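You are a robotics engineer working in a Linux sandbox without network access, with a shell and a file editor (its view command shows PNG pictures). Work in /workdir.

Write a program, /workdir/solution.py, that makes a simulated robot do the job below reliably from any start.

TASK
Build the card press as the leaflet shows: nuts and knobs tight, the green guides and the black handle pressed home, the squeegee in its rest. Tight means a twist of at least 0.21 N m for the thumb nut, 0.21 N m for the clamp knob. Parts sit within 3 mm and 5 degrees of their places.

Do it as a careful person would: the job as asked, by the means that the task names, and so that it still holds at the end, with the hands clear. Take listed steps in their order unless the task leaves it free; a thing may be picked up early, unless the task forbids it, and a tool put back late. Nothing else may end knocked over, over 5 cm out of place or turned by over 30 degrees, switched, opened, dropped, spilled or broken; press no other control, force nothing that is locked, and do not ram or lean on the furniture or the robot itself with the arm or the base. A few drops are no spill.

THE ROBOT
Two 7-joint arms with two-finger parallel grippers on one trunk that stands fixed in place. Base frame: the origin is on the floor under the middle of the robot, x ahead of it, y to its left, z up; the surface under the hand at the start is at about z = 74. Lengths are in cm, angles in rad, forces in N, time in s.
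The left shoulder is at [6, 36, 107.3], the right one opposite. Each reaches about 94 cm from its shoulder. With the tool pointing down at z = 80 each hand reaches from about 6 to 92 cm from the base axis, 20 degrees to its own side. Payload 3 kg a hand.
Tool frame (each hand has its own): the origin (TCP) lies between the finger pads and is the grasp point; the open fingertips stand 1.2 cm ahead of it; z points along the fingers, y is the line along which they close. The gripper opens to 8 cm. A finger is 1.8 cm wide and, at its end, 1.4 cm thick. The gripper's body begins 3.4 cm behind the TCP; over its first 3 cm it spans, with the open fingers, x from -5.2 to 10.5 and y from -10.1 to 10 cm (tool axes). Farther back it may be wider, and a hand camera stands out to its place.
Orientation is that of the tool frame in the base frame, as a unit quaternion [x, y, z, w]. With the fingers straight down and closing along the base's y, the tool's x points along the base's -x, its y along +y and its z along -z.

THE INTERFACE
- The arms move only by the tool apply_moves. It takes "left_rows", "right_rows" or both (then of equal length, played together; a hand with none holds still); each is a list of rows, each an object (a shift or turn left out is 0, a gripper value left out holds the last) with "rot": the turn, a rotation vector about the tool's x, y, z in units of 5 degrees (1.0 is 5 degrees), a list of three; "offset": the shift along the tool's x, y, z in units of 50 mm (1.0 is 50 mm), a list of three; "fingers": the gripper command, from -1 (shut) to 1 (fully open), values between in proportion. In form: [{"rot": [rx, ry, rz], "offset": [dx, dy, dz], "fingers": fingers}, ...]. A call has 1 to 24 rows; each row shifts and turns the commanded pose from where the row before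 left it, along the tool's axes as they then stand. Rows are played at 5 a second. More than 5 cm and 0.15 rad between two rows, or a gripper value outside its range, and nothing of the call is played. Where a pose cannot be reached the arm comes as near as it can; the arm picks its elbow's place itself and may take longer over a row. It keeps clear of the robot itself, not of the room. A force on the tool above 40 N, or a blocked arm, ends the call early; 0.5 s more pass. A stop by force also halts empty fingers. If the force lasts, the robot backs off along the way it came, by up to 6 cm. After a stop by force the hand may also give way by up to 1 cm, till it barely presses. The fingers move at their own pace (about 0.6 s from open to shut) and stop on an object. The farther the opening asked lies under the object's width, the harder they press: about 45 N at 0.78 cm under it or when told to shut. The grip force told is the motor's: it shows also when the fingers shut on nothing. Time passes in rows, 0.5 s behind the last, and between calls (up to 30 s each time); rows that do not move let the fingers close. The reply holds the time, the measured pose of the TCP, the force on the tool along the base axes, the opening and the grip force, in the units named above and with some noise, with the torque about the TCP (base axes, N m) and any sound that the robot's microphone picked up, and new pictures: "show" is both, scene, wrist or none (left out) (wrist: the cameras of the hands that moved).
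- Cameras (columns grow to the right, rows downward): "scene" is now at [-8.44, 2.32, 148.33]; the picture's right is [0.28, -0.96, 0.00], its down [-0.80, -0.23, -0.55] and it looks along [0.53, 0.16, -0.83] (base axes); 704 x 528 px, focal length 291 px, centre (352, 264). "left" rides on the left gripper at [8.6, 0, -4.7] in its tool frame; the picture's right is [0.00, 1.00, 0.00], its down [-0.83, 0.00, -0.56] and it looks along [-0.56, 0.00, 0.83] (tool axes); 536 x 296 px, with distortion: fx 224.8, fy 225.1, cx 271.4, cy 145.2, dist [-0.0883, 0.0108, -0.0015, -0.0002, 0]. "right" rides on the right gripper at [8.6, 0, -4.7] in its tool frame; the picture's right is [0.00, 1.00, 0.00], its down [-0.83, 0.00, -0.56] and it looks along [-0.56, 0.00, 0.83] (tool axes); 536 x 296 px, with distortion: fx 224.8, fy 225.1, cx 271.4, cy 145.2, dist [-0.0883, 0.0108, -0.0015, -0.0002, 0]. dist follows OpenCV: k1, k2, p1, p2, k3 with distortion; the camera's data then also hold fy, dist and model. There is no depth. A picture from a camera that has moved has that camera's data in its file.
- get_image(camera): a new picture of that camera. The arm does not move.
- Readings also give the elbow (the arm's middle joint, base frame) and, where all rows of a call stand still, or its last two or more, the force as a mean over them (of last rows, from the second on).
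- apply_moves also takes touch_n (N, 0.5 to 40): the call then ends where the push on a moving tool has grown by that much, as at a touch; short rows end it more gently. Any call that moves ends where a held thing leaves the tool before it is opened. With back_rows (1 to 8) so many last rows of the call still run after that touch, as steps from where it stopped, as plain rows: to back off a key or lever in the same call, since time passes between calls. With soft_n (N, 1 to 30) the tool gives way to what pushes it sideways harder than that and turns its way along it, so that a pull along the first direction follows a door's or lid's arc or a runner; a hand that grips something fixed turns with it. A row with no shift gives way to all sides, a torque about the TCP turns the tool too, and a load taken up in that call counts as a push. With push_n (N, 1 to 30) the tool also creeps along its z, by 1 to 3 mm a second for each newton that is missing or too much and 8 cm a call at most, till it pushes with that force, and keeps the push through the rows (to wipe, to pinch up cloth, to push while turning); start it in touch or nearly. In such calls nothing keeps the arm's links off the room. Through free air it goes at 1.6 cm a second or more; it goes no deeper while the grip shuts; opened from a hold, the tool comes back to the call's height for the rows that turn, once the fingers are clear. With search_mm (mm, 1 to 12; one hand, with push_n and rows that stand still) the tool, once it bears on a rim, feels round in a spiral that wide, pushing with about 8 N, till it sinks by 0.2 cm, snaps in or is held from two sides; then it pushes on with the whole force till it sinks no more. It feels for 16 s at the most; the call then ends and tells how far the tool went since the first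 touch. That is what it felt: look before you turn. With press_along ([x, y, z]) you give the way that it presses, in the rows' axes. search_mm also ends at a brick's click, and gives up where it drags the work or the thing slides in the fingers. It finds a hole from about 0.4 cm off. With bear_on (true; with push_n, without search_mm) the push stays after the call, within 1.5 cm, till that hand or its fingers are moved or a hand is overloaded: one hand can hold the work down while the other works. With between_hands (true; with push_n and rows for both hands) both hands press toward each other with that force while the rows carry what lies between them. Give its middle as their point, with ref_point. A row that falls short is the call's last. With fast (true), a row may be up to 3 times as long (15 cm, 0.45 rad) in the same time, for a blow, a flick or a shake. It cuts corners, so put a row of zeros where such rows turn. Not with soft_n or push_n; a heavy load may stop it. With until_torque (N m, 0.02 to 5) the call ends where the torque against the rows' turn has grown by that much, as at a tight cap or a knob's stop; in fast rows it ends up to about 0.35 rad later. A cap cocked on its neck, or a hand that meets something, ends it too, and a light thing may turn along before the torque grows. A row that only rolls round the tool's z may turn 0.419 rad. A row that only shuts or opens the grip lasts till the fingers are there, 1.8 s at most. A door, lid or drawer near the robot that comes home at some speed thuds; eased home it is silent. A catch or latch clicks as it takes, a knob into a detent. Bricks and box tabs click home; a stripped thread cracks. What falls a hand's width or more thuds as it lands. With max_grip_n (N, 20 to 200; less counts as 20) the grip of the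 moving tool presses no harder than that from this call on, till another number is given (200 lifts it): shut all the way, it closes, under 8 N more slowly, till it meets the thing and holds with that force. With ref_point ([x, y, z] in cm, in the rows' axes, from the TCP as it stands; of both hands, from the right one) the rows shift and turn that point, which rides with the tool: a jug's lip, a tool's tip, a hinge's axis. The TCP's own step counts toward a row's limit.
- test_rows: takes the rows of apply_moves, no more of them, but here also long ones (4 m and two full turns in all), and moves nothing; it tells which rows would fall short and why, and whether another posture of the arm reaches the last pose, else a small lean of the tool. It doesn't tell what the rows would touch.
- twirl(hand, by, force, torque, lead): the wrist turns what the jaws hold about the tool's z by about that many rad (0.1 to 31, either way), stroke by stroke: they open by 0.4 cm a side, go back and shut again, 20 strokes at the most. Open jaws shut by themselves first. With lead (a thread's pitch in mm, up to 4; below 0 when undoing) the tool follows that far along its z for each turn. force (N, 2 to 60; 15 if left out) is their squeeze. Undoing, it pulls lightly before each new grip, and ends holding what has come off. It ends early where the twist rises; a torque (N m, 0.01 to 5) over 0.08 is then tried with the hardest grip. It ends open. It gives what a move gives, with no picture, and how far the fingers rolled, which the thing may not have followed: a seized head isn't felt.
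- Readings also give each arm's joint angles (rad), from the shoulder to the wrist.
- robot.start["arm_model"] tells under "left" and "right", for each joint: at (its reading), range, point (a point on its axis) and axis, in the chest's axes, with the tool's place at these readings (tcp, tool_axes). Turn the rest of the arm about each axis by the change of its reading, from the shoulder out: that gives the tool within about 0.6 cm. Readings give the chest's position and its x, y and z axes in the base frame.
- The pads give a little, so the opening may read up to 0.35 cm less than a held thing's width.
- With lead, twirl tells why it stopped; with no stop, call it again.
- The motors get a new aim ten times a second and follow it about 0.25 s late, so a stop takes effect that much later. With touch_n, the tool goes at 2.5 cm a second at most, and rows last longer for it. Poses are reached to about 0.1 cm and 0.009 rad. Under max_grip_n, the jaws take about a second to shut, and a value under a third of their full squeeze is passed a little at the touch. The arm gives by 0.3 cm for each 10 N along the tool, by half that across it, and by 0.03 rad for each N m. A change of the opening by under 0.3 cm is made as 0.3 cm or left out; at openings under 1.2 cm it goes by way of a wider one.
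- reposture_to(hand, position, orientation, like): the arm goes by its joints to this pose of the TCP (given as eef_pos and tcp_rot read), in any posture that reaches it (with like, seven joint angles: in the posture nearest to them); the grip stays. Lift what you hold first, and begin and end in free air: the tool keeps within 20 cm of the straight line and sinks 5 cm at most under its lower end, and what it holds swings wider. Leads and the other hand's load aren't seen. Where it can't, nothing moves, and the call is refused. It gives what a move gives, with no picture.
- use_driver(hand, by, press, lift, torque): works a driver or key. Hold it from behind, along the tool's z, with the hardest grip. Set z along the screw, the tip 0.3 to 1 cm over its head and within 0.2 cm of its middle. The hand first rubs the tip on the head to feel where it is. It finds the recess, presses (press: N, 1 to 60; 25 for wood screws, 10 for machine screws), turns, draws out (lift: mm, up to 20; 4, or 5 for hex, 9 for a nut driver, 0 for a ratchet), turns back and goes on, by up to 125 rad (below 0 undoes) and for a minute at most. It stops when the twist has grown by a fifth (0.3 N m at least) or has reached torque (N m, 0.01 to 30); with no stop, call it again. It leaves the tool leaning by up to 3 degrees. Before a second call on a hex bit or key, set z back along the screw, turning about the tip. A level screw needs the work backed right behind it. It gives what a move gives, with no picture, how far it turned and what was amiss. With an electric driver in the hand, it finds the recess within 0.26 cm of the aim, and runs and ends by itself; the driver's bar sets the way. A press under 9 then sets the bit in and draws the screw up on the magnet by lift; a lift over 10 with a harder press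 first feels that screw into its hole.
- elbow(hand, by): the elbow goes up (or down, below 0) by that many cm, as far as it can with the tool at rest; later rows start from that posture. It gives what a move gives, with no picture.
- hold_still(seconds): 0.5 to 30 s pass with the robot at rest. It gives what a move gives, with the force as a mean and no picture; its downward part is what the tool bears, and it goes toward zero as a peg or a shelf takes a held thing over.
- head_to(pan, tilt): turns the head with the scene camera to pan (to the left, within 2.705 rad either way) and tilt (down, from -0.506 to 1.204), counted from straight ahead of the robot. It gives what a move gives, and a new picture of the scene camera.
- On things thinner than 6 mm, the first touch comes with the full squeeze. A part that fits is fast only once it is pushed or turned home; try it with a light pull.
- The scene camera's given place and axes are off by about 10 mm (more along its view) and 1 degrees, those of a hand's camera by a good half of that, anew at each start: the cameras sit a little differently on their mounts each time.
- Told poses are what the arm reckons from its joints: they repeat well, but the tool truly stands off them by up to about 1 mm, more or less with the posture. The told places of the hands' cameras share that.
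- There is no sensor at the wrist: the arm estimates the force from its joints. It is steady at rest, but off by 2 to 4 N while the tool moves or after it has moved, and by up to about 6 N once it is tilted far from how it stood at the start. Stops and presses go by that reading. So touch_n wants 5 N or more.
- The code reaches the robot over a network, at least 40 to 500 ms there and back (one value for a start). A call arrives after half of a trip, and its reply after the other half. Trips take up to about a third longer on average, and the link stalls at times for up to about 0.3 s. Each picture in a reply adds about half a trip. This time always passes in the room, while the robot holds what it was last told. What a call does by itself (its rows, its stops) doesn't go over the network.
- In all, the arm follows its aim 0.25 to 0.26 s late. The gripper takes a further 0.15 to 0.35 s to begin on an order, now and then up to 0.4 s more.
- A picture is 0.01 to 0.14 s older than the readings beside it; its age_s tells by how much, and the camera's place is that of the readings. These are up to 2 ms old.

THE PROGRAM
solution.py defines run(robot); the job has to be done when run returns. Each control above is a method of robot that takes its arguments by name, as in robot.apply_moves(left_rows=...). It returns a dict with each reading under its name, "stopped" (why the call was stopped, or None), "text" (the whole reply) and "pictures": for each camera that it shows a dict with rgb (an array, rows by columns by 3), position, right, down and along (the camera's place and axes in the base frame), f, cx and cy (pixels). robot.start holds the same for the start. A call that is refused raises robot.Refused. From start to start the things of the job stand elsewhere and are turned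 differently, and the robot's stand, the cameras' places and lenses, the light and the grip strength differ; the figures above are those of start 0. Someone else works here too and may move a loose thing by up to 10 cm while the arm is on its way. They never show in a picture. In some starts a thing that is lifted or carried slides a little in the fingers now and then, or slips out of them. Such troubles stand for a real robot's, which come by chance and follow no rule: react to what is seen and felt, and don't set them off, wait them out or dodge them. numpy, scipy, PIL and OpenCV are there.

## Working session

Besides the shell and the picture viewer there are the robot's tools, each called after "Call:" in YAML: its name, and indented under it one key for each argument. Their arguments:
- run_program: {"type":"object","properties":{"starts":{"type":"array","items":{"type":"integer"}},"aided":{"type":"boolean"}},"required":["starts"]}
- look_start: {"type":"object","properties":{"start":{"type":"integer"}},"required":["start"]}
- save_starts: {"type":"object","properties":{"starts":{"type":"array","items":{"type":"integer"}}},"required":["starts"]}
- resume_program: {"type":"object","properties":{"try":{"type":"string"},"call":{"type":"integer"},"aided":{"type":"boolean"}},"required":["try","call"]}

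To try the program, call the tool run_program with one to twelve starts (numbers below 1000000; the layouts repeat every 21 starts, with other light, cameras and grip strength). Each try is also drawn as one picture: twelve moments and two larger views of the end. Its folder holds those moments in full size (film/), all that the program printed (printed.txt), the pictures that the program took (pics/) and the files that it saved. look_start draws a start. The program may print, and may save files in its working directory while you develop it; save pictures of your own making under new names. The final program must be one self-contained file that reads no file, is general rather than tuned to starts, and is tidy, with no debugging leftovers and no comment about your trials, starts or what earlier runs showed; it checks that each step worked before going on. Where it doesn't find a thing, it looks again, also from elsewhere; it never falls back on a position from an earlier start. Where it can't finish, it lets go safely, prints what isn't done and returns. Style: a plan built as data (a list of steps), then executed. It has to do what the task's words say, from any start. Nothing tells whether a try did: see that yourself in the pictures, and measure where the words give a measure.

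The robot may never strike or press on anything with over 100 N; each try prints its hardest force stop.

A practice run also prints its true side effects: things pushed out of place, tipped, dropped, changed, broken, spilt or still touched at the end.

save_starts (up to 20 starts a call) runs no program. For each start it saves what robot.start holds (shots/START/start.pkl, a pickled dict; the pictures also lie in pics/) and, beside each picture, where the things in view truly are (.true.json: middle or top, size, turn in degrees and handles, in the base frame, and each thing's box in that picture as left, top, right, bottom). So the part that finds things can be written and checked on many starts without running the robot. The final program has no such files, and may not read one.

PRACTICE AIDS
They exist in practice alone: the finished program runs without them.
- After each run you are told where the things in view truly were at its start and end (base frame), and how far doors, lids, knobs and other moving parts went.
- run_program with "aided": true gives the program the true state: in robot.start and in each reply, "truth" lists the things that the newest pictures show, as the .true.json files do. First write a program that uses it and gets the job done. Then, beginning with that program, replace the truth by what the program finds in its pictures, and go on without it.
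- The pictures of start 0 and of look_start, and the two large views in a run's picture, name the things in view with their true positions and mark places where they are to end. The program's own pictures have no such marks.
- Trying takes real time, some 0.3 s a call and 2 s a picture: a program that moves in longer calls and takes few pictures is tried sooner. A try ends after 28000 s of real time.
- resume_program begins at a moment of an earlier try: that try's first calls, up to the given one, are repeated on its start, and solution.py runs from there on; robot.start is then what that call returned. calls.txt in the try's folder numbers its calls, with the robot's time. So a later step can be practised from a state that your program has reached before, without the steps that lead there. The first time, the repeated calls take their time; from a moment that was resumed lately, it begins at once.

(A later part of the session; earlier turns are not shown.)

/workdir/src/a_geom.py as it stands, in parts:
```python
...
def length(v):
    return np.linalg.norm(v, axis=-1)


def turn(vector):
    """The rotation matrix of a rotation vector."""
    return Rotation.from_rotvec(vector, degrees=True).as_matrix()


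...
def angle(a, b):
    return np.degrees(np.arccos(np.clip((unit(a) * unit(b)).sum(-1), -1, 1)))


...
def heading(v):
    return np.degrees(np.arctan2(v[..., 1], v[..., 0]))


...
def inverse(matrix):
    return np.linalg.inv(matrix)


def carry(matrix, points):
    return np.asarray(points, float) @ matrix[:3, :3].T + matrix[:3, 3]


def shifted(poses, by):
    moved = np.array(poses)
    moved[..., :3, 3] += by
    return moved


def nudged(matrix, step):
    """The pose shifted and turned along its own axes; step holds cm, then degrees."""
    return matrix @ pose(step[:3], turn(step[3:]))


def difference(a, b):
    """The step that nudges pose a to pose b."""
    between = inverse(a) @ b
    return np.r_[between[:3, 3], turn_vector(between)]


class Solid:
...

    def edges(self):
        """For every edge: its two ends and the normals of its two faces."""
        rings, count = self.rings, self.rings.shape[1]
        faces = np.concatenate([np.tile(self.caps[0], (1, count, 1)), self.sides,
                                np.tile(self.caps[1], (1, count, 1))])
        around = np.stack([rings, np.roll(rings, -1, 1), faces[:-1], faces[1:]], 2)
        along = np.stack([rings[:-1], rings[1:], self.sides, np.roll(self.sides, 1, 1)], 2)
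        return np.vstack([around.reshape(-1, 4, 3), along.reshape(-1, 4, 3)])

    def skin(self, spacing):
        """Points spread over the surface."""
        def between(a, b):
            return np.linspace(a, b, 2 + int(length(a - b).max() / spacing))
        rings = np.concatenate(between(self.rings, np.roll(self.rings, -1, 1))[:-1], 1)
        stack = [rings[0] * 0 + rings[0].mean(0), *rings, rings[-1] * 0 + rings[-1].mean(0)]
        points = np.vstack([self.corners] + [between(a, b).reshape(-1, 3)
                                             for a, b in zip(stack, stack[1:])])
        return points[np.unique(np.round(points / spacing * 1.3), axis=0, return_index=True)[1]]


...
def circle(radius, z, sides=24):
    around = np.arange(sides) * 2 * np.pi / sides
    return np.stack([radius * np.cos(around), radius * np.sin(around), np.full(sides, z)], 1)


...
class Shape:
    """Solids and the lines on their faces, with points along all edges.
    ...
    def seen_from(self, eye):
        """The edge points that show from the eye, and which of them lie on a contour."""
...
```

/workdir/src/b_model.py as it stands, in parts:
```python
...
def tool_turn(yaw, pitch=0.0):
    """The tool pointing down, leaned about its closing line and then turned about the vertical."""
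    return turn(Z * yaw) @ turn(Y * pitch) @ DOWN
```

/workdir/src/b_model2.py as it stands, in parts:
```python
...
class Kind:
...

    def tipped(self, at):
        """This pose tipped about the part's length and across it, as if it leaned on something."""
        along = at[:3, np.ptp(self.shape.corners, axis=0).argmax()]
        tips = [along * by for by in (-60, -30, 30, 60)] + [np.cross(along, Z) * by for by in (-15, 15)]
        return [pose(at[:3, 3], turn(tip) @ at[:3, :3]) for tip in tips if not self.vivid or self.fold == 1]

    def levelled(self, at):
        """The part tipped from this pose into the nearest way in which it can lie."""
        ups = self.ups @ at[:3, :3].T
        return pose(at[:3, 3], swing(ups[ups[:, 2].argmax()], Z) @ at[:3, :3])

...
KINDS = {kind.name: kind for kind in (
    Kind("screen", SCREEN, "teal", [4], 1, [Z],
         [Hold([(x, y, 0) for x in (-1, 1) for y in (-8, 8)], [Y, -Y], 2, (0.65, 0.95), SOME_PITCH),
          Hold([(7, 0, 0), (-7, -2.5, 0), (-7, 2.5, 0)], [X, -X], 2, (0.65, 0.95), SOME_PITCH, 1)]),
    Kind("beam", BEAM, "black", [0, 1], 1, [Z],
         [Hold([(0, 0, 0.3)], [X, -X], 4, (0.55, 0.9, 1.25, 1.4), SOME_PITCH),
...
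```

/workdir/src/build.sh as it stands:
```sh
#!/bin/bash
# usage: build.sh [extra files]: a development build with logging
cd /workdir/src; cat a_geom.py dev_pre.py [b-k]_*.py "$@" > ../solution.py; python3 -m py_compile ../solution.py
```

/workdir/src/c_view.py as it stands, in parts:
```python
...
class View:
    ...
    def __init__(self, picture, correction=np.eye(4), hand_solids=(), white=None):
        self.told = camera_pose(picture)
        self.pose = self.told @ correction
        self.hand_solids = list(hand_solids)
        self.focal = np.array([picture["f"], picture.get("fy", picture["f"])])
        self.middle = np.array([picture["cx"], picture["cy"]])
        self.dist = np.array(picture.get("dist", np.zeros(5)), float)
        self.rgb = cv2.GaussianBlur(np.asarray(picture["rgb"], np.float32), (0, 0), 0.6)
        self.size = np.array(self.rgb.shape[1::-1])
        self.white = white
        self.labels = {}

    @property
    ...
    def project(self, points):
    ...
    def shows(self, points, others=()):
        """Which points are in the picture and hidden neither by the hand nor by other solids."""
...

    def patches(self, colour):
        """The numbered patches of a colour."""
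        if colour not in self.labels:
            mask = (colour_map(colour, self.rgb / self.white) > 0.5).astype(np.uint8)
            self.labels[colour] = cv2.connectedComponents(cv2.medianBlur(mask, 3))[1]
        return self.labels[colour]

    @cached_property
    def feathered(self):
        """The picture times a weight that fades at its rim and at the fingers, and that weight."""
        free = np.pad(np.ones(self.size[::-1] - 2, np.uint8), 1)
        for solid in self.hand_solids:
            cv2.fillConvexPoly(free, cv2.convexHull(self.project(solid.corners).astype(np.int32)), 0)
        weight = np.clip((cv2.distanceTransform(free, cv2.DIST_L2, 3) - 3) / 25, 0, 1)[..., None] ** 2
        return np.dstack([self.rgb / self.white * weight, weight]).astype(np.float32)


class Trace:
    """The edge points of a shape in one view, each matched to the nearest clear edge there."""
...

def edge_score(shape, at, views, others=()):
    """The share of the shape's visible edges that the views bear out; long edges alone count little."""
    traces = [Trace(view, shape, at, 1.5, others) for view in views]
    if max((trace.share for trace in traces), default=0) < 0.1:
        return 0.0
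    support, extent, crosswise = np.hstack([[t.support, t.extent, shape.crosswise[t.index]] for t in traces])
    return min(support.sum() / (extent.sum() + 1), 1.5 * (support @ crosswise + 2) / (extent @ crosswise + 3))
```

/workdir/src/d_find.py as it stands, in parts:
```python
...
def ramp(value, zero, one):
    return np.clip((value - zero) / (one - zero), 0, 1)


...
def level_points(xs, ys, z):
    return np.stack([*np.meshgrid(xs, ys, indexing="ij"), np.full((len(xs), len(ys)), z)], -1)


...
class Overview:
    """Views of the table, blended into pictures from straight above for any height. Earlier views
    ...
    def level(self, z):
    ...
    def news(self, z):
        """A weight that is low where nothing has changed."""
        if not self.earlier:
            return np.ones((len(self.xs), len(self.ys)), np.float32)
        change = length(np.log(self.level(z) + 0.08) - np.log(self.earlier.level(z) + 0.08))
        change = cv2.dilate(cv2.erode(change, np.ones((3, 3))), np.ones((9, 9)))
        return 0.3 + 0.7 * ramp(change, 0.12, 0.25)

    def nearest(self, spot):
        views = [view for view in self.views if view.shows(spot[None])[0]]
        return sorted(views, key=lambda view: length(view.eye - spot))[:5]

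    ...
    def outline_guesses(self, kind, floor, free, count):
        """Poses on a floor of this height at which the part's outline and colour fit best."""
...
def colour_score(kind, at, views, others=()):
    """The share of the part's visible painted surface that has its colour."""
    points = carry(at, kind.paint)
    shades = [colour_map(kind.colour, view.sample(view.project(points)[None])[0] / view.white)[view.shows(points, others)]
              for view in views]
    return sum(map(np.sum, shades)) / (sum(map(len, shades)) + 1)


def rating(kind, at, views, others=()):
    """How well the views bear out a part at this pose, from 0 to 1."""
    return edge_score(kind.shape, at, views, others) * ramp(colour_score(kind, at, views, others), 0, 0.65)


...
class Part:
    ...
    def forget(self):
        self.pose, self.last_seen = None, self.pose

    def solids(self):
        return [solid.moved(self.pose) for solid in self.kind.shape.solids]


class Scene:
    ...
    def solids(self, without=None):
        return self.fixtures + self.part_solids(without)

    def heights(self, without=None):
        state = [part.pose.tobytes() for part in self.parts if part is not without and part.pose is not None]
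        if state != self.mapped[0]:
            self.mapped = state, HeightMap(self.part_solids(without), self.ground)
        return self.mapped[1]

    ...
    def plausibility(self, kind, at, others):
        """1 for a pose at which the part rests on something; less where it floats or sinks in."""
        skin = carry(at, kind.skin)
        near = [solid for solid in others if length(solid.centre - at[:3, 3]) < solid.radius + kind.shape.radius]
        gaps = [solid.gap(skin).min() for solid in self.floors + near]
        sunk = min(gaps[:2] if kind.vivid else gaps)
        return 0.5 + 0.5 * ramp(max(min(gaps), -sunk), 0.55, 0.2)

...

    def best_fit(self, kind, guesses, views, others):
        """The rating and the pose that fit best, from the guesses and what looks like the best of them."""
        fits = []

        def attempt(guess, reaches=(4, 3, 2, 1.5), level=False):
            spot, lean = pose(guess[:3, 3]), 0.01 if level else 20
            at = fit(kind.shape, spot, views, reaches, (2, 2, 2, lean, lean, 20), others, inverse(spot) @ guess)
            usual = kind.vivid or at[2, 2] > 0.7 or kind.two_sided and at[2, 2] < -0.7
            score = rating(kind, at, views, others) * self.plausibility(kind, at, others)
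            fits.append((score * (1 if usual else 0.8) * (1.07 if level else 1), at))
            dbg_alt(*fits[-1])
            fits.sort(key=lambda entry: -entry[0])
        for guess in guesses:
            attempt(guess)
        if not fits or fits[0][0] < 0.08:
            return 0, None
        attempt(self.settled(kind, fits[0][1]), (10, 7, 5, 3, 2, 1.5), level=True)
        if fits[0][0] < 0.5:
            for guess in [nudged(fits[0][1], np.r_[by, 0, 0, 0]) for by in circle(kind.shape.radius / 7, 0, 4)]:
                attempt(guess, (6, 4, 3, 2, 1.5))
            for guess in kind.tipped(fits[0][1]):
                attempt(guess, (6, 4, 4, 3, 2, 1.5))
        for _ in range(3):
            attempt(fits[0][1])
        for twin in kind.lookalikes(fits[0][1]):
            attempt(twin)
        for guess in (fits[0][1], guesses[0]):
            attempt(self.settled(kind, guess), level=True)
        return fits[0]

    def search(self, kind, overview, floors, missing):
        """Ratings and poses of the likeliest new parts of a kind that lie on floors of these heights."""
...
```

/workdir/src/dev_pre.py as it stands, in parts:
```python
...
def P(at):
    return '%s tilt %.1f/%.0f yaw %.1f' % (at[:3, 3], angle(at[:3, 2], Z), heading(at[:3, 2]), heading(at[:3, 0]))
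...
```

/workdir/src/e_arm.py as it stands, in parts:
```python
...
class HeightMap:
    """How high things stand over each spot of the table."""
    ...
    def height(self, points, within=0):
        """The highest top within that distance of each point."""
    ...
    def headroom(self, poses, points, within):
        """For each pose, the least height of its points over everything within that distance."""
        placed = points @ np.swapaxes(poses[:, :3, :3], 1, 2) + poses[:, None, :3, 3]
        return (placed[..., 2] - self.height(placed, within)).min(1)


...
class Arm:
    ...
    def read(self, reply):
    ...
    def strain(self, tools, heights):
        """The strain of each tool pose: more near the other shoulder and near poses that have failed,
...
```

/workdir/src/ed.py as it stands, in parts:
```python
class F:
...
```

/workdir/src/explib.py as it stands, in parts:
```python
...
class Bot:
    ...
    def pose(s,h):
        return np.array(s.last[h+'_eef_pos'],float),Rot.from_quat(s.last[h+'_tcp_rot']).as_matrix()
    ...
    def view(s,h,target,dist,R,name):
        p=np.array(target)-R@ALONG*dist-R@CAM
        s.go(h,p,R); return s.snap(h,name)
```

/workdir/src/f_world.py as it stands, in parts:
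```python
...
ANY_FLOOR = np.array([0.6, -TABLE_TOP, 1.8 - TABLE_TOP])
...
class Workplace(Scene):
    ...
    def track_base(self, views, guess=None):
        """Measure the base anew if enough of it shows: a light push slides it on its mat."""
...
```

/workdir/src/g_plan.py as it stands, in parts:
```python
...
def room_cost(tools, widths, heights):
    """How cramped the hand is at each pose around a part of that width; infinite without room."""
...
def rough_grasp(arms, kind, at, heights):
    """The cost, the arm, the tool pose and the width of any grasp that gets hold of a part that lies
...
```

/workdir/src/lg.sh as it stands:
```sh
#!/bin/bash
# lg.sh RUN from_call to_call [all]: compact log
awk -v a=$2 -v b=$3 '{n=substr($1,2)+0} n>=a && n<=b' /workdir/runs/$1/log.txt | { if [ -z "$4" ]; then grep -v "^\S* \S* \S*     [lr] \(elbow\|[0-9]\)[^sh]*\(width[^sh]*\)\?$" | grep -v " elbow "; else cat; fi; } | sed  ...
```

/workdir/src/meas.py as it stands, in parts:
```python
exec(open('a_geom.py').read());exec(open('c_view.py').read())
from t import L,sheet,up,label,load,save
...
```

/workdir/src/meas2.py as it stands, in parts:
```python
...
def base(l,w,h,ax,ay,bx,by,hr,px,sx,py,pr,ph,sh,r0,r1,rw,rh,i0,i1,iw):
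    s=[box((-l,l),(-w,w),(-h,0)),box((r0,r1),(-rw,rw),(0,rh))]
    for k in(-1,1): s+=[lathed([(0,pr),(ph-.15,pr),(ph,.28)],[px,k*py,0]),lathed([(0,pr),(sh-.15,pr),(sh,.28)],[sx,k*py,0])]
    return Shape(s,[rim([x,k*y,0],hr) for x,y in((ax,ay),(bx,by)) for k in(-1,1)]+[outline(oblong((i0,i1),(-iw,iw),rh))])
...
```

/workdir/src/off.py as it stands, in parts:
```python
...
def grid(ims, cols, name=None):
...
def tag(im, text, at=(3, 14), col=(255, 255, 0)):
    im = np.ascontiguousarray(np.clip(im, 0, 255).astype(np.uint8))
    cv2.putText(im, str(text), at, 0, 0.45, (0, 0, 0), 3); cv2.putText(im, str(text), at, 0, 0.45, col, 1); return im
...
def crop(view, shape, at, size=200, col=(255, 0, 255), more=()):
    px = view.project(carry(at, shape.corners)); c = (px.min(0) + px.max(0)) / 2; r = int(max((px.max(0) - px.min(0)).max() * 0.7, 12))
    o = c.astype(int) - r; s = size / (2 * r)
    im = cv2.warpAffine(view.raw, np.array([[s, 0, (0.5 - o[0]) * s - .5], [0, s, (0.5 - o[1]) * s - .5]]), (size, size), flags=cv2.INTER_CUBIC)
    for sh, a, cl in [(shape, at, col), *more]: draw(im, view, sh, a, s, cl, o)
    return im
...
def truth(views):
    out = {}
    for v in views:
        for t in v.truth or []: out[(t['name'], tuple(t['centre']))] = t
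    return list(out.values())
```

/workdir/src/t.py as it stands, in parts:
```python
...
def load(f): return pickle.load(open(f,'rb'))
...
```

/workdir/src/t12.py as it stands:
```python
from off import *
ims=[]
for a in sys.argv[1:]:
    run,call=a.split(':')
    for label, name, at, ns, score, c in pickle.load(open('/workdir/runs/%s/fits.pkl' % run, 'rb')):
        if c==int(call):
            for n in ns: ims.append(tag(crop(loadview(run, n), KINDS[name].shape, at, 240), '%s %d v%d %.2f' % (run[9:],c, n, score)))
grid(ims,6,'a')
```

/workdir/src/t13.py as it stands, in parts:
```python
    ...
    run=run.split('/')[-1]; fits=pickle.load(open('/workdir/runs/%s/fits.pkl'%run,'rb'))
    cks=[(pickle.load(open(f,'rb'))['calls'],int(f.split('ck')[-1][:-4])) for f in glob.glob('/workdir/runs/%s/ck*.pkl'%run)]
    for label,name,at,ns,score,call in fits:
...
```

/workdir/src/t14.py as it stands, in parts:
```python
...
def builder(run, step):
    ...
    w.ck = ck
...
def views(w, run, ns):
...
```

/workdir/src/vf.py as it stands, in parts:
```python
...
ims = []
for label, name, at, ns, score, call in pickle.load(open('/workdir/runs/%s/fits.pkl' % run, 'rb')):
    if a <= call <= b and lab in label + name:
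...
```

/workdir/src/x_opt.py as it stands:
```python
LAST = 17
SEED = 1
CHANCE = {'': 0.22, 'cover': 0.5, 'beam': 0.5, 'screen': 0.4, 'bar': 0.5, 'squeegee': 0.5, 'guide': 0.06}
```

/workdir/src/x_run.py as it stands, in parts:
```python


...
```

```bash
cd /workdir/src; export OMP_NUM_THREADS=1; python3 - <<'E'
from off import *
D=[]
for run in sorted(glob.glob('/workdir/runs/01[78]_*')):
    if 'is built' not in open(run + '/printed.txt').read(): continue
    b=[pickle.load(open(run+'/ck%d.pkl'%k,'rb'))['base'] for k in range(17)]
    D.append([difference(b[k],b[k+1])[[0,1,5]] for k in range(16)])
    print(run[-11:], b[0][:3,3], round(heading(b[0][:3,0]),2), difference(b[0],b[16])[[0,1,5]])
D=np.array(D); print(D.mean(0).T); print(D.std(0).T)
E
python3 -c "
import json; d=json.load(open('/workdir/shots/0/pics/000_scene.true.json')); print([ (t['name'], list(t)) for t in (d if isinstance(d,list) else d['things'])][:3]); print(set(t['name'] for t in d))"
```

```text
/017_start1 [48.53 13.   76.91] -0.03 [ 0.08 -0.22 -0.26]
017_start10 [43.5  22.97 76.82] 0.0 [-0.07 -0.02 -0.02]
017_start11 [48.5  23.03 76.92] 0.01 [-0.2  -0.18 -0.31]
017_start13 [48.41 28.   76.87] 0.02 [-0.05 -0.01 -0.1 ]
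017_start14 [43.43 28.04 76.92] 0.06 [-0.69  0.27 -0.57]
017_start16 [58.49 13.   76.89] 0.05 [-0.14 -0.03 -0.25]
017_start18 [63.49 17.97 76.91] -0.02 [-0.04  0.01 -0.12]
017_start19 [53.49 28.03 76.89] 0.02 [-0.07 -0.08 -0.24]
017_start20 [58.51 22.92 76.94] -0.06 [ 0.01  0.02 -0.42]
/017_start9 [43.46 23.   76.89] 0.0 [-0.12 -0.07 -0.1 ]
018_start15 [53.49 23.   76.95] 0.01 [-0.07 -0.04 -0.32]
018_start17 [53.48 18.01 76.84] -0.02 [-0.13 -0.03 -0.31]
/018_start3 [48.48 12.97 76.9 ] 0.05 [-0.02 -0.06 -0.22]
/018_start4 [58.47 22.97 76.93] 0.05 [-0.2  -0.07 -0.46]
/018_start5 [48.48 22.96 76.86] 0.01 [-0.15 -0.11 -0.38]
/018_start6 [43.49 18.01 76.9 ] 0.03 [-0.24 -0.03 -0.15]
/018_start7 [48.49 22.99 76.92] 0.04 [-0.36 -0.1  -0.46]
/018_start8 [68.5  23.02 76.93] 0.05 [-0.08 -0.07 -0.27]
[[-0.01  0.01  0.01 -0.   -0.   -0.06 -0.03  0.02 -0.04 -0.01 -0.01 -0.    0.01 -0.01  0.   -0.01]
 [ 0.02 -0.02 -0.    0.01 -0.02 -0.03 -0.01 -0.01  0.04 -0.01  0.02 -0.01 -0.01  0.01 -0.02 -0.  ]
 [ 0.02 -0.01  0.    0.01 -0.02 -0.2   0.03 -0.04 -0.01 -0.01  0.03  0.02 -0.01  0.02 -0.04 -0.07]]
[[0.03 0.05 0.04 0.06 0.05 0.04 0.08 0.07 0.15 0.03 0.03 0.07 0.06 0.04 0.05 0.09]
 [0.03 0.04 0.02 0.03 0.07 0.05 0.05 0.05 0.09 0.07 0.06 0.05 0.06 0.07 0.03 0.07]
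 [0.04 0.05 0.06 0.09 0.13 0.1  0.1  0.07 0.06 0.11 0.11 0.06 0.04 0.07 0.12 0.08]]
[('bearing block', ['name', 'centre', 'size', 'yaw', 'tilt', 'foot_top_z', 'box']), ('bearing cover', ['name', 'centre', 'size', 'yaw', 'tilt', 'foot_top_z', 'box']), ('bearing block', ['name', 'centre', 'size', 'yaw', 'tilt', 'foot_top_z', 'box'])]Traceback (most recent call last):
  File "<string>", line 2, in <module>
    import json; d=json.load(open('/workdir/shots/0/pics/000_scene.true.json')); print([ (t['name'], list(t)) for t in (d if isinstance(d,list) else d['things'])][:3]); print(set(t['name'] for t in d))
                                                                                                                                                                               ~~~^^^^^^^^^^^^^^^^^^^^^^
  File "<string>", line 2, in <genexpr>
    import json; d=json.load(open('/workdir/shots/0/pics/000_scene.true.json')); print([ (t['name'], list(t)) for t in (d if isinstance(d,list) else d['things'])][:3]); print(set(t['name'] for t in d))
                                                                                                                                                                                   ~^^^^^^^^
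TypeError: string indices must be integers, not 'str'
```

View /workdir/runs/018_start15/film.png

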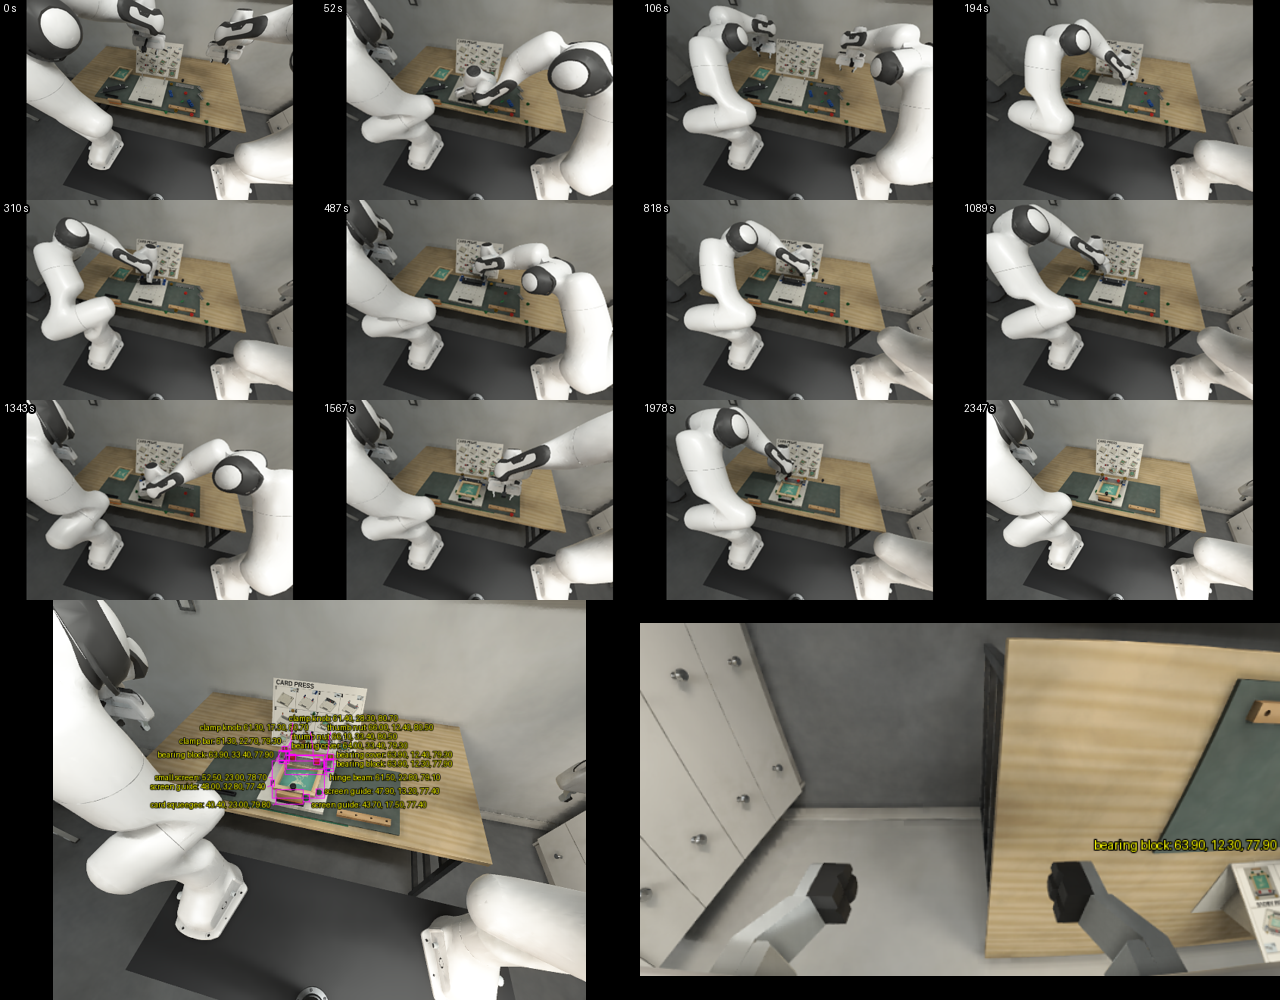

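```bash
cd /workdir/src; export OMP_NUM_THREADS=1; python3 t12.py 018_start2:615 018_start2:993 018_start4:1000 018_start17:1122 018_start17:669 018_start17:960;  python3 - <<'E'
from t14 import *
w=builder('018_start2',10)
for p in w.parts:
    if not p.seated and p.pose is not None: print(p.kind.name,P(inverse(w.mat)@p.pose))
p=[p for p in w.parts if p.kind.name=='guide' and not p.seated][0]
h=w.heights(p)
print(w.arms[1].shoulder)
for yaw in range(0,360,30):
    t=np.array([pose(carry(p.pose,p.kind.middle)+.5*Z,tool_turn(yaw,pi)) for pi in (-30,0,30)])
    print(yaw,room_cost(t,3,h),w.arms[1].strain(t,h))
print(rough_grasp(w.arms,p.kind,p.pose,h)[0])
E
./lg.sh 018_start2 610 616 all
```

```text
guide [ -9.93 -35.32  -0.71] tilt 114.0/52 yaw -128.1
screen [14.28 35.58 -1.16] tilt 0.0/-142 yaw -85.8
bar [ 12.49 -29.    -1.56] tilt 0.0/162 yaw 90.0
knob [ 21.68 -32.32  -1.72] tilt 0.0/104 yaw 1.9
knob [ 18.08 -24.77  -1.73] tilt 0.0/-114 yaw -14.1
handle [-10.01 -31.5   -0.02] tilt 0.0/-41 yaw 13.0
squeegee [-13.47  28.97   1.59] tilt 0.0/-155 yaw -0.0
[  6.   -36.   107.31]
0 [inf inf inf] [ inf 0.68 0.01]
30 [inf inf inf] [ inf 0.77 0.  ]
60 [inf inf inf] [ inf 0.66 0.  ]
90 [inf inf inf] [ inf 0.64 0.01]
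120 [inf inf inf] [0.01 0.74 0.07]
150 [inf inf inf] [0.01 0.71  inf]
180 [inf inf inf] [0.   0.64  inf]
210 [inf inf inf] [0.07 0.93  inf]
240 [inf inf inf] [0.18 0.71  inf]
270 [inf inf inf] [0.38 0.74  inf]
300 [inf inf inf] [0.67 0.89 0.05]
330 [inf inf inf] [ inf 0.66 0.  ]
[0 0 1] rough guide inf left 2.91 [ 33.55 -21.94  76.21] tilt 50.0/180 yaw 0.0
inf
610 r 1 v203 [33.52 7.38 84.54] e [-0.02 0.04 0.02] [-0. 0. 0.] F [ 1. -2. 0.] w 7.95 0 J24/20/32
610 track [0.83 0.83] [0.03 0.02 0.01 0. 0. 0.01]
610 measure guide 0.7 [0.7 0.7] [33.69 7.52 77.1 ] tilt 0.2/-63 yaw 65.7 moved [-0. -0.01 -0.02] mid [33.69 7.52 77.45]
610 miss guide [ 0. -0. -0.03 0.21 0.1 0. ] [33.7, 7.5, 77.4]
610 RESULT guide [ 0. -0.03 0.23 0. ]
610 === STEP 10 guide
610 plan guide [ 33.55 -22.27 76.19] tilt 114.0/52 yaw -128.0 -> left cost inf direct 0.2 grasp [0. 0. 1.55] off 0 w 1.4 tooltilt 114 yaw 52
610 miss guide [ -4.61 -25.5 -0.94 -89.16 71.04 -0. ] [33.7, 7.5, 77.4]
610 plan guide [ 33.55 -22.27 76.19] tilt 114.0/52 yaw -128.0 -> left cost inf direct 0.2 grasp [0. 0. 1.55] off 0 w 1.4 tooltilt 114 yaw 52
611 r 24 {'width': 8} [ 33.87 -12.06 83.6 ] e [ 0.11 -0.03 0.02] [ 0.2 0.1 -0.1] F [ 2. -1. 1.] w 7.95 0 J31/1/9
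612 r 13 {'width': 8} [ 34.05 -22.13 83.1 ] e [0.16 0.03 0.01] [0.2 0. 0.4] F [ 1. -1. 1.] w 7.95 0 J21/-4/6
613 r 1 v204 [ 34.04 -22.11 83.08] e [ 0.16 0.05 -0.01] [0.2 0.1 0.5] F [ 2. -1. 1.] w 7.95 0 J21/-4/6
614 r 19 {'width': 8} [ 34.55 -20.87 82.95] e [ 0. 0.01 -0. ] [ 0.2 -0.1 0.4] F [ 2. -1. 0.] w 7.95 0 J16/-1/12
615 r 1 v205 [ 34.57 -20.89 82.93] e [ 0.02 -0.01 -0.03] [ 0.2 -0.1 0.3] F [ 2. -2. 0.] w 7.95 0 J16/-1/12
615 measure guide 0.61 [0.59 0.55] [ 33.56 -22.28 76.17] tilt 114.0/51 yaw -128.5 moved [ 0.01 -0.01 -0.02] mid [ 33.76 -22.03 76.03]
615 plan guide [ 33.56 -22.28 76.17] tilt 114.0/51 yaw -128.5 -> left cost inf direct 0.2 grasp [0. 0. 1.55] off 0 w 1.4 tooltilt 114 yaw 51
615 rough guide inf left 2.9 [ 33.57 -21.95 76.19] tilt 50.0/180 yaw 0.0
615 SETBACK the fingers cannot get at the guide
616 r 3 [ 34.57 -20.93 85.89] e [ 0.01 -0.04 -0.05] [ 0.1 -0.2 0.2] F [ 2. -1. 0.] w 7.95 0 J17/-8/12
```

View /workdir/v/a.png

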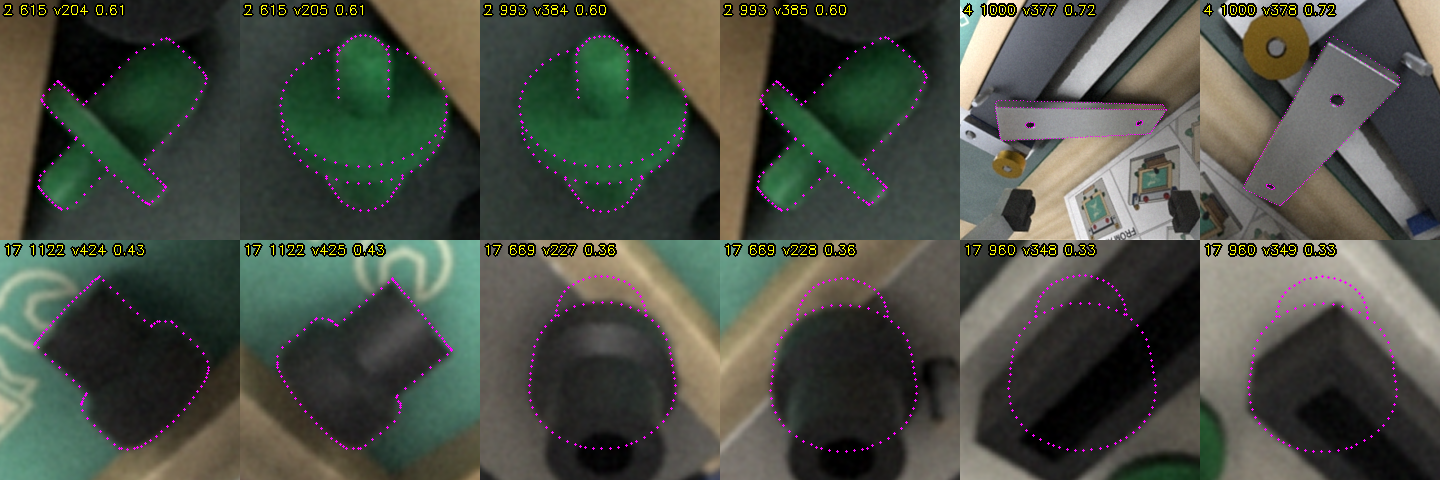

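```bash
cd /workdir/src; export OMP_NUM_THREADS=1 OPENBLAS_NUM_THREADS=1; cat > f2.py <<'E'
# f2.py NNN... | RUN:call : replay the searches made after setbacks
from t14 import *
import re
NAMES = dict(screen='small screen', beam='hinge beam', bar='clamp bar', squeegee='card squeegee', block='bearing block', nut='thumb nut', knob='clamp knob', guide='screen guide', cover='bearing cover', handle='lifting handle')
def cases(run):
    step = None; seen = {}
    for l in open('/workdir/runs/%s/log.txt' % run):
        m = re.search(r' v(\d+) ', l)
        if m: last = int(m[1])
        if '=== STEP' in l: step = int(l.split()[-2])
        if '] found' in l and step is not None:
            name = l.split()[4]; seen[step, name] = seen.get((step, name), 0) + 1
            if seen[step, name] <= 3: yield run, int(l.split()[0][1:]), step, name, last
def work(case):
    run, call, step, name, last = case; t0 = time.time(); solution.dbg = lambda *a: 0
    w = builder(run, step); kind = KINDS[name]; vs = views(w, run, range(last - 17, last + 1)); first = views(w, run, w.ck.get('survey', range(15, 33)))
    same = max(length(a.eye - b.eye) for a, b in zip(vs, first)) < 1
    ov = Overview(vs, w.mat[:2, 3], first if same else ())
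    try: w.track_base([v for v in vs if length((v.eye - w.base[:3, 3])[:2]) < 25])
    except Setback: pass
    T = truth(vs); mid = lambda k, at: carry(at, k.middle)
    for p in w.parts:
        if not p.seated and p.pose is not None and rating(p.kind, p.pose, ov.nearest(p.pose[:3, 3]), w.solids(p)) < 0.36: p.forget()
    missing = [p for p in w.parts if p.kind is kind and p.pose is None]
    if not missing: return None, []
    ts = [t for t in T if t['name'] == NAMES[name] and all(length(mid(kind, p.pose) - t['centre']) > 1 for p in w.parts if p.kind is kind and p.pose is not None)]
    finds = w.search(kind, ov, w.table + ANY_FLOOR, missing)[:len(missing) + 3]
    errs = [min([length(mid(kind, a) - t['centre']) for t in ts], default=9) for s, a in finds]
    good = finds and errs[0] < 0.5 and finds[0][0] > 0.4 and all(s < 0.3 for (s, a), e in zip(finds, errs) if e > 1)
    txt = '%s %s:%d %s %d/%d %s %s %.0fs' % ('  ' if good else '!!', run, call, name, len(missing), len(ts), ' '.join('%.2f%s' % (s, '(%.1f)' % e if e < 5 else '') for (s, a), e in zip(finds, errs)), [(carry(inverse(w.base), t['centre']).round(1).tolist(), t['tilt']) for t in ts][:1], time.time() - t0)
    return txt, [] if good else [tag(crop(ov.nearest(a[:3, 3])[0], kind.shape, a, 160), '%s:%d %.2f' % (run[9:], call, s)) for s, a in finds[:2]]
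if __name__ == '__main__':
    from multiprocessing import Pool
    C = []
    for a in sys.argv[1:]:
        if ':' in a: C += [c for c in cases(a.split(':')[0]) if c[1] == int(a.split(':')[1])]
        else: C += [c for r in sorted(glob.glob('/workdir/runs/%s_*' % a)) for c in cases(r.split('/')[-1]) if os.environ.get('ALL') or not KINDS[c[3]].vivid]
    ims = []; ok = 0
    for txt, i in Pool(2).imap(work, C):
        if txt and (txt[0] == '!' or len(C) < 9): print(txt)
        elif txt: ok += 1
        ims += i
    print(ok, 'fine')
    if ims: grid(ims[:60], 10, 'a')
E
time python3 f2.py 018
```

```text
!! 018_start0:266 cover 1/1 0.45(0.1) 0.32 0.30 0.22 [([4.3, -15.7, -0.8], 90)] 12s
!! 018_start12:329 cover 1/1 0.51(0.1) 0.31 0.29 0.25 [([3.1, -18.8, -0.8], 90)] 15s
!! 018_start15:723 handle 1/0 0.74 0.26 0.24 0.18 [] 17s
!! 018_start17:208 cover 1/1 0.77(0.1) 0.44 0.28 0.22 [([9.7, 7.7, 2.5], 0)] 17s
!! 018_start17:551 handle 1/0 0.55 0.14 0.11 [] 13s
!! 018_start17:665 handle 1/0 0.39 0.23 0.11 0.09 [] 16s
!! 018_start17:761 handle 1/0 0.25 0.24 0.22 0.20 [] 18s
!! 018_start17:841 handle 1/0 0.28 0.24 0.22 0.21 [] 17s
!! 018_start17:897 handle 1/0 0.31 0.24 0.20 0.19 [] 18s
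!! 018_start17:952 handle 1/0 0.29 0.26 0.25 0.22 [] 16s
!! 018_start4:305 cover 1/1 0.70(0.1) 0.33 0.28 0.23 [([12.3, -41.0, -1.6], 0)] 14s
!! 018_start4:787 bar 1/1 0.30 0.18 0.11(4.2) [([16.6, -3.7, 0.4], 21)] 14s
!! 018_start4:833 bar 1/1 0.29 0.25 0.24 0.18 [([16.6, -3.6, 0.4], 21)] 17s
!! 018_start4:890 bar 1/1 0.42 0.22 0.21 0.13(2.7) [([16.6, -3.7, 0.4], 21)] 16s
!! 018_start6:759 handle 1/0 0.52 0.23 0.23 0.20 [] 17s
!! 018_start7:887 bar 1/1 0.31 0.27(0.8) 0.22 0.19 [([8.8, -2.6, 4.2], 16)] 16s
!! 018_start7:1092 handle 1/0 0.53 0.21 0.20 0.19 [] 15s
!! 018_start8:877 screen 1/1 0.20(3.5) [([6.0, 15.6, 3.1], 25)] 19s
!! 018_start8:1186 handle 1/0 0.46 0.22 0.20 0.15 [] 18s
!! 018_start9:300 cover 1/1 0.49(0.0) 0.42(3.1) 0.32 0.21 [([8.9, -14.4, -0.8], 90)] 15s
!! 018_start9:404 cover 1/1 0.48(0.1) 0.32 0.22(3.4) 0.21 [([8.9, -14.4, -0.8], 90)] 19s
!! 018_start9:537 cover 1/1 0.58(0.0) 0.48 0.37 0.35 [([8.9, -14.4, -0.8], 90)] 16s
30 fine
real	7m46.384s
user	15m1.836s
sys	0m6.885s
```

```bash
cd /workdir/src; export OMP_NUM_THREADS=1 OPENBLAS_NUM_THREADS=1; mkdir -p ../bak && cp -r ../src ../bak/src018; cat > t15.py <<'E'
# support of the marks in all measure / grip fits of covers and bars
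from t14 import *
import collections
R=collections.defaultdict(list)
for run in sorted(glob.glob('/workdir/runs/018_*')):
    run=run.split('/')[-1]; fits=pickle.load(open('/workdir/runs/%s/fits.pkl'%run,'rb'))
    cks=[(pickle.load(open(f,'rb'))['calls'],int(f.split('ck')[-1][:-4])) for f in glob.glob('/workdir/runs/%s/ck*.pkl'%run)]
    for label,name,at,ns,score,call in fits:
        k=KINDS[name]
        if k.colour!='pale' or len(ns)>2 or score==0: continue
        step=max(s for c,s in cks if c<call); w=builder(run,step)
        others=w.fixtures+[s for p in w.parts if p.pose is not None and (p.kind is not k or length((p.pose-at)[:3,3])>3) for s in p.solids()]
        vs=views(w,run,ns)
        ts=[Trace(v,k.shape,at,1.5,others) for v in vs]
        g=np.concatenate([k.shape.marked[t.index] for t in ts]); s=np.concatenate([t.support for t in ts]); e=np.concatenate([t.extent for t in ts])
        real=min([length(at[:3,3]-t['centre']) for t in truth(vs) if name in t['name']],default=9)<0.5
        R[name,label,bool(real)].append((edge_score(k.shape,at,vs,others),(s[g].sum()+1)/(e[g].sum()+1.5),e[g].sum(),colour_score(k,at,vs,others),rating(k,at,vs,others)))
for n,r in sorted(R.items()): r=np.array(r); print(n,len(r),'min',r.min(0),'10%',np.percentile(r,10,axis=0),'med',np.median(r,0),'max',r.max(0))
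E
python3 - <<'E'
from ed import F
with F('a_geom.py') as r:
    r('''    def edges(self):''','''    def roof(self, points, up):
        """Where points inside come to the surface when they are lifted."""
        facing = self.normals @ up > 0.01
        lifts = (self.offsets - points @ self.normals.T)[:, facing] / (self.normals[facing] @ up)
        return points + up * lifts.min(1, keepdims=True)

    def edges(self):''')
with F('d_find.py') as r:
    r('''    """The share of the part's visible painted surface that has its colour."""
    points = carry(at, kind.paint)
''','''    """The share of the part's visible painted surface that has its colour. Bare metal looks pale only
    on top: its sides mirror the mat."""
    points = carry(at, kind.painted[0].roof(kind.paint, at[2, :3]) if kind.colour == "pale" else kind.paint)
''')
E
./build.sh x_run.py x_opt.py; time python3 t15.py
```

```text
('bar', 'grip', True) 21 min [0.51 0.38 8.79 0.51 0.42] 10% [0.53 0.55 8.79 0.64 0.52] med [ 0.65  0.62 15.27  0.89  0.65] max [ 0.75  0.87 17.57  0.97  0.75]
('bar', 'measure', False) 9 min [0.17 0.1  0.   0.58 0.17] 10% [0.18 0.12 0.   0.58 0.18] med [ 0.29  0.17 28.42  0.68  0.29] max [ 0.42  0.67 31.35  0.88  0.42]
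('bar', 'measure', True) 22 min [ 0.53  0.42 16.37  0.74  0.53] 10% [ 0.62  0.58 18.58  0.88  0.62] med [ 0.69  0.74 29.15  0.96  0.69] max [ 0.83  0.89 31.45  0.98  0.83]
('cover', 'grip', False) 1 min [ 0.07  0.13 10.64  0.2   0.02] 10% [ 0.07  0.13 10.64  0.2   0.02] med [ 0.07  0.13 10.64  0.2   0.02] max [ 0.07  0.13 10.64  0.2   0.02]
('cover', 'grip', True) 54 min [ 0.52  0.61 19.07  0.12  0.11] 10% [ 0.62  0.73 20.66  0.64  0.55] med [ 0.69  0.78 21.    0.87  0.69] max [ 0.86  0.89 21.27  0.96  0.86]
('cover', 'measure', False) 47 min [0.2  0.04 0.   0.03 0.01] 10% [0.24 0.06 0.   0.36 0.16] med [ 0.34  0.2  25.73  0.73  0.32] max [ 0.78  0.67 42.45  0.98  0.78]
('cover', 'measure', True) 96 min [ 0.34  0.17 18.79  0.47  0.24] 10% [ 0.59  0.46 22.17  0.81  0.59] med [ 0.66  0.64 38.11  0.88  0.66] max [ 0.77  0.93 42.54  0.99  0.77]
real	0m31.225s
user	0m27.883s
sys	0m3.054s
```

```bash
cd /workdir/src; export OMP_NUM_THREADS=1 OPENBLAS_NUM_THREADS=1; cat > t15.py <<'E'
from t14 import *
import collections
R=collections.defaultdict(list)
def known(view, others):
    m=np.zeros(view.size[::-1],np.uint8)
    for s in others:
        e=s.edges(); f=(e[:,2:]*(view.eye-e[:,:1])).sum(-1)>0
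        e=e[(f[:,0]!=f[:,1])|f[:,0]&(angle(e[:,2],e[:,3])>60)]
        pts=np.vstack([np.linspace(a,b,2+int(length(a-b)/0.1)) for a,b in e[:,:2]])
        pts=pts[view.shows(pts,others)]
        if len(pts):
            px=np.rint(view.project(pts)).astype(int); m[px[:,1],px[:,0]]=1
    return cv2.dilate(m,np.ones((5,5),np.uint8))
for run in sorted(glob.glob('/workdir/runs/018_*')):
    run=run.split('/')[-1]; fits=pickle.load(open('/workdir/runs/%s/fits.pkl'%run,'rb'))
    cks=[(pickle.load(open(f,'rb'))['calls'],int(f.split('ck')[-1][:-4])) for f in glob.glob('/workdir/runs/%s/ck*.pkl'%run)]
    for label,name,at,ns,score,call in fits:
        k=KINDS[name]
        if name not in ('cover','bar') or len(ns)!=2 or score==0: continue
        step=max(s for c,s in cks if c<call); w=builder(run,step)
        others=w.fixtures+[s for p in w.parts if p.pose is not None and (p.kind is not k or length((p.pose-at)[:3,3])>3) for s in p.solids()]
        vs=views(w,run,ns)
        ts=[Trace(v,k.shape,at,1.5,others) for v in vs]
        g=np.concatenate([k.shape.marked[t.index] for t in ts]); s=np.concatenate([t.support for t in ts]); e=np.concatenate([t.extent for t in ts])
        pts=carry(at,np.vstack([t.points for t in ts]))
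        near=[o for o in others if length(o.centre-at[:3,3])<o.radius+k.shape.radius]
        x3=np.zeros(len(pts),bool)
        for o in near: x3|=abs(np.sort(pts@o.normals.T-o.offsets)[:,-2:]).max(1)<0.3
        x2=np.concatenate([known(t.view,near)[tuple(np.rint(t.targets[:,::-1]).astype(int).T)]>0 for t in ts])
        real=min([length(at[:3,3]-t['centre']) for t in truth(vs) if name in t['name']],default=9)<0.5
        r=[edge_score(k.shape,at,vs,others),(s[g].sum()+1)/(e[g].sum()+1.5),s[~x3].sum()/(e[~x3].sum()+3),s[~x2].sum()/(e[~x2].sum()+3),colour_score(k,at,vs,others),w.plausibility(k,at,others)]
        R[name,bool(real)].append(r)
        if real and min(r[:4])<0.4 or not real and r[3]>0.33: print(run,call,name,real,np.array(r),round(angle(at[:3,2],Z)))
for n,r in sorted(R.items()): r=np.array(r); print(n,len(r),'10%',np.percentile(r,10,axis=0),'med',np.median(r,0),'90%',np.percentile(r,90,axis=0))
E
time python3 t15.py
```

```text
018_start0 280 cover False [0.46 0.18 0.69 0.69 0.96 0.5 ] 15
018_start0 476 cover True [0.34 0.17 0.45 0.46 0.47 0.97] 36
018_start0 819 cover False [0.62 0.67 0.57 0.57 0.98 0.5 ] 63
018_start0 878 cover False [0.61 0.67 0.38 0.37 0.98 0.5 ] 68
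018_start0 1042 cover False [0.6  0.67 0.37 0.34 0.4  0.5 ] 119
018_start12 537 cover True [0.61 0.34 0.6  0.59 0.84 1.  ] 93
018_start12 594 cover True [0.7  0.36 0.69 0.69 0.98 1.  ] 90
018_start12 639 cover True [0.6  0.33 0.6  0.59 0.82 1.  ] 93
018_start12 746 cover True [0.7  0.39 0.69 0.69 0.98 1.  ] 90
018_start7 896 bar False [0.38 0.1  0.38 0.35 0.82 1.  ] 16
018_start7 902 bar False [0.42 0.19 0.42 0.41 0.88 1.  ] 29
018_start9 309 cover False [0.78 0.67 0.72 0.6  0.86 0.5 ] 30
018_start9 361 cover False [0.75 0.67 0.67 0.63 0.95 0.5 ] 23
('bar', False) 9 10% [0.18 0.12 0.23 0.04 0.58 0.5 ] med [0.29 0.17 0.29 0.21 0.68 0.69] 90% [0.39 0.67 0.44 0.36 0.83 1.  ]
('bar', True) 22 10% [0.62 0.58 0.62 0.62 0.88 1.  ] med [0.69 0.74 0.68 0.68 0.96 1.  ] 90% [0.8  0.87 0.79 0.79 0.98 1.  ]
('cover', False) 47 10% [0.24 0.06 0.23 0.02 0.36 0.5 ] med [0.34 0.2  0.38 0.06 0.73 0.97] 90% [0.6  0.67 0.61 0.35 0.95 1.  ]
('cover', True) 96 10% [0.59 0.46 0.57 0.56 0.81 0.87] med [0.66 0.64 0.65 0.63 0.88 1.  ] 90% [0.74 0.89 0.73 0.73 0.96 1.  ]
real	0m27.123s
user	0m24.658s
sys	0m2.429s
```

```bash
cd /workdir/src; export OMP_NUM_THREADS=1 OPENBLAS_NUM_THREADS=1; python3 - <<'E'
from ed import F
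with F('a_geom.py') as r:
    r('''    def skin(self, spacing):''','''    @cached_property
    def shape(self):
        return Shape([self], spacing=0.17)

    def skin(self, spacing):''')
with F('c_view.py') as r:
    r("        self.labels = {}\n","        self.labels, self.known = {}, (None, None)\n")
    r('''    def patches(self, colour):''','''    def unexplained(self, pixels, solids):
        """Which of the pixels lie on no edge of these solids."""
        if self.known[0] is not solids:
            mask = np.ones(self.size, np.uint8)
            for solid in solids:
                points = solid.shape.points[solid.shape.seen_from(self.eye)[0]]
                mask[tuple(np.rint(self.project(points[self.shows(points, solids)])).astype(int).T)] = 0
            self.known = solids, cv2.erode(mask, np.ones((5, 5), np.uint8))
        return self.known[1][tuple(np.rint(pixels).astype(int).clip(0, self.size - 1).T)]

    def patches(self, colour):''')
    r("cv2.connectedComponents(cv2.medianBlur(mask, 3))[1]","cv2.connectedComponents(cv2.medianBlur(mask, 3), ltype=cv2.CV_16U)[1]")
    r.between('def edge_score(',None,'''def edge_score(shape, at, views, others=(), own=False):
    """The share of the shape's visible edges that the views bear out; long edges alone count little.
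    With own, edges that the other solids account for do not count."""
    traces = [Trace(view, shape, at, 1.5, others) for view in views]
    if max((trace.share for trace in traces), default=0) < 0.1:
        return 0.0
    support, extent, crosswise = np.hstack([np.array([t.support, t.extent, shape.crosswise[t.index]])
                                            * (t.view.unexplained(t.targets, others) if own else 1) for t in traces])
    return min(support.sum() / (extent.sum() + 1), 1.5 * (support @ crosswise + 2) / (extent @ crosswise + 3))
''')
with F('b_model2.py') as r:
    r.between('    def tipped(self, at):','    def levelled(','''    def rolled(self, at):
        """This pose rolled about the part's length, as if it leaned against something."""
        along = at[:3, np.ptp(self.shape.corners, axis=0).argmax()]
        return [pose(at[:3, 3], turn(along * by) @ at[:3, :3]) for by in (-60, -30, 30, 60)]

''')
with F('d_find.py') as r:
    r("    return edge_score(kind.shape, at, views, others) * ramp(colour_score(kind, at, views, others), 0, 0.65)",
      "    colour = ramp(colour_score(kind, at, views, others), 0, 0.65)\n    return colour and colour * edge_score(kind.shape, at, views, others, own=not kind.vivid)")
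    r('''        return 0.5 + 0.5 * ramp(max(min(gaps), -sunk), 0.55, 0.2)''','''        return min(np.interp(min(gaps), (0.2, 0.55), (1, 0.5)), np.interp(-sunk, (0.2, 0.55, 0.8), (1, 0.5, 0.2)))''')
    r('''    def best_fit(self''','''    def draped(self, kind, at, heights):
        """The part let down at this spot and tipped so that it lies as low as it can."""
        tips = level_points(range(-42, 43, 6), range(-42, 43, 6), 0).reshape(-1, 3)
        poses = np.array([pose(at[:3, 3], rot) for rot in turn(tips) @ kind.levelled(at)[:3, :3]])
        room = heights.headroom(poses, kind.skin, 0)
        return shifted(poses[room.argmax()], -room.max() * Z)

    def best_fit(self''')
    r('''        if not fits or fits[0][0] < 0.08:''','''        if not fits or fits[0][0] < 0.06:''')
    r.between('''        if fits[0][0] < 0.5:''','''        for _ in range(3):''','''        if fits[0][0] < 0.5:
            heights = HeightMap(others, self.ground)
            for guess in [nudged(fits[0][1], np.r_[by, 0, 0, 0]) for by in circle(kind.shape.radius / 7, 0, 4)]:
                attempt(guess, (6, 4, 3, 2, 1.5))
                if not kind.vivid:
                    attempt(self.draped(kind, guess, heights), (10, 7, 5, 3, 2, 1.5))
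            for guess in () if kind.vivid else kind.rolled(fits[0][1]):
                attempt(guess, (6, 4, 4, 3, 2, 1.5))
''')
E
./build.sh x_run.py x_opt.py; time python3 f2.py 018_start4:787 018_start4:833 018_start4:890 018_start7:887 018_start8:877 018_start9:300 018_start17:761 018_start17:897
```

```text
!! 018_start4:787 bar 1/1 0.17 [([16.6, -3.7, 0.4], 21)] 13s
!! 018_start4:833 bar 1/1 0.11 0.10 0.09 0.08 [([16.6, -3.6, 0.4], 21)] 16s
!! 018_start4:890 bar 1/1 0.15 [([16.6, -3.7, 0.4], 21)] 11s
!! 018_start7:887 bar 1/1 0.61(0.1) 0.31 0.16 [([8.8, -2.6, 4.2], 16)] 15s
!! 018_start8:877 screen 1/1 0.41(2.2) [([6.0, 15.6, 3.1], 25)] 20s
!! 018_start17:761 handle 1/0 0.30 0.22 0.16 0.12 [] 15s
!! 018_start17:897 handle 1/0 0.53 0.38 0.09 [] 15s
2 fine
real	1m7.086s
user	2m6.493s
sys	0m1.800s
```

```bash
cd /workdir/src; export OMP_NUM_THREADS=1 OPENBLAS_NUM_THREADS=1; cat > t16.py <<'E'
from f2 import *
ims=[]
for a in sys.argv[1:]:
    run,call,step,name,last=[c for c in cases(a.split(':')[0]) if c[1]==int(a.split(':')[1])][0]
    w = builder(run, step); kind = KINDS[name]; vs = views(w, run, range(last - 17, last + 1)); first = views(w, run, w.ck.get('survey'))
    ov = Overview(vs, w.mat[:2, 3], first)
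    for p in w.parts:
        if p.kind is kind and not p.seated: p.pose=None
    H=w.heights()
    for floor in w.table+ANY_FLOOR:
        im=np.ascontiguousarray((ov.level(floor+.8)**.8*200*(0.4+0.6*ov.news(floor+.8)[...,None])).clip(0,255).astype(np.uint8))
        for g in ov.outline_guesses(kind,floor,lambda t:H.height(t)<t[...,2]+.5,3):
            px=(carry(g,kind.shape.corners)[:,:2]-[ov.xs[0],ov.ys[0]])/ov.CELL
            cv2.polylines(im,[cv2.convexHull(px[:,::-1].astype(np.int32))],True,(255,0,255))
        ims.append(cv2.resize(im[::-1,::-1][:300,150:470],None,fx=1.5,fy=1.5))
grid(ims,3,'a')
E
python3 t16.py 018_start4:787 018_start17:761
```

```text
(no output)
```

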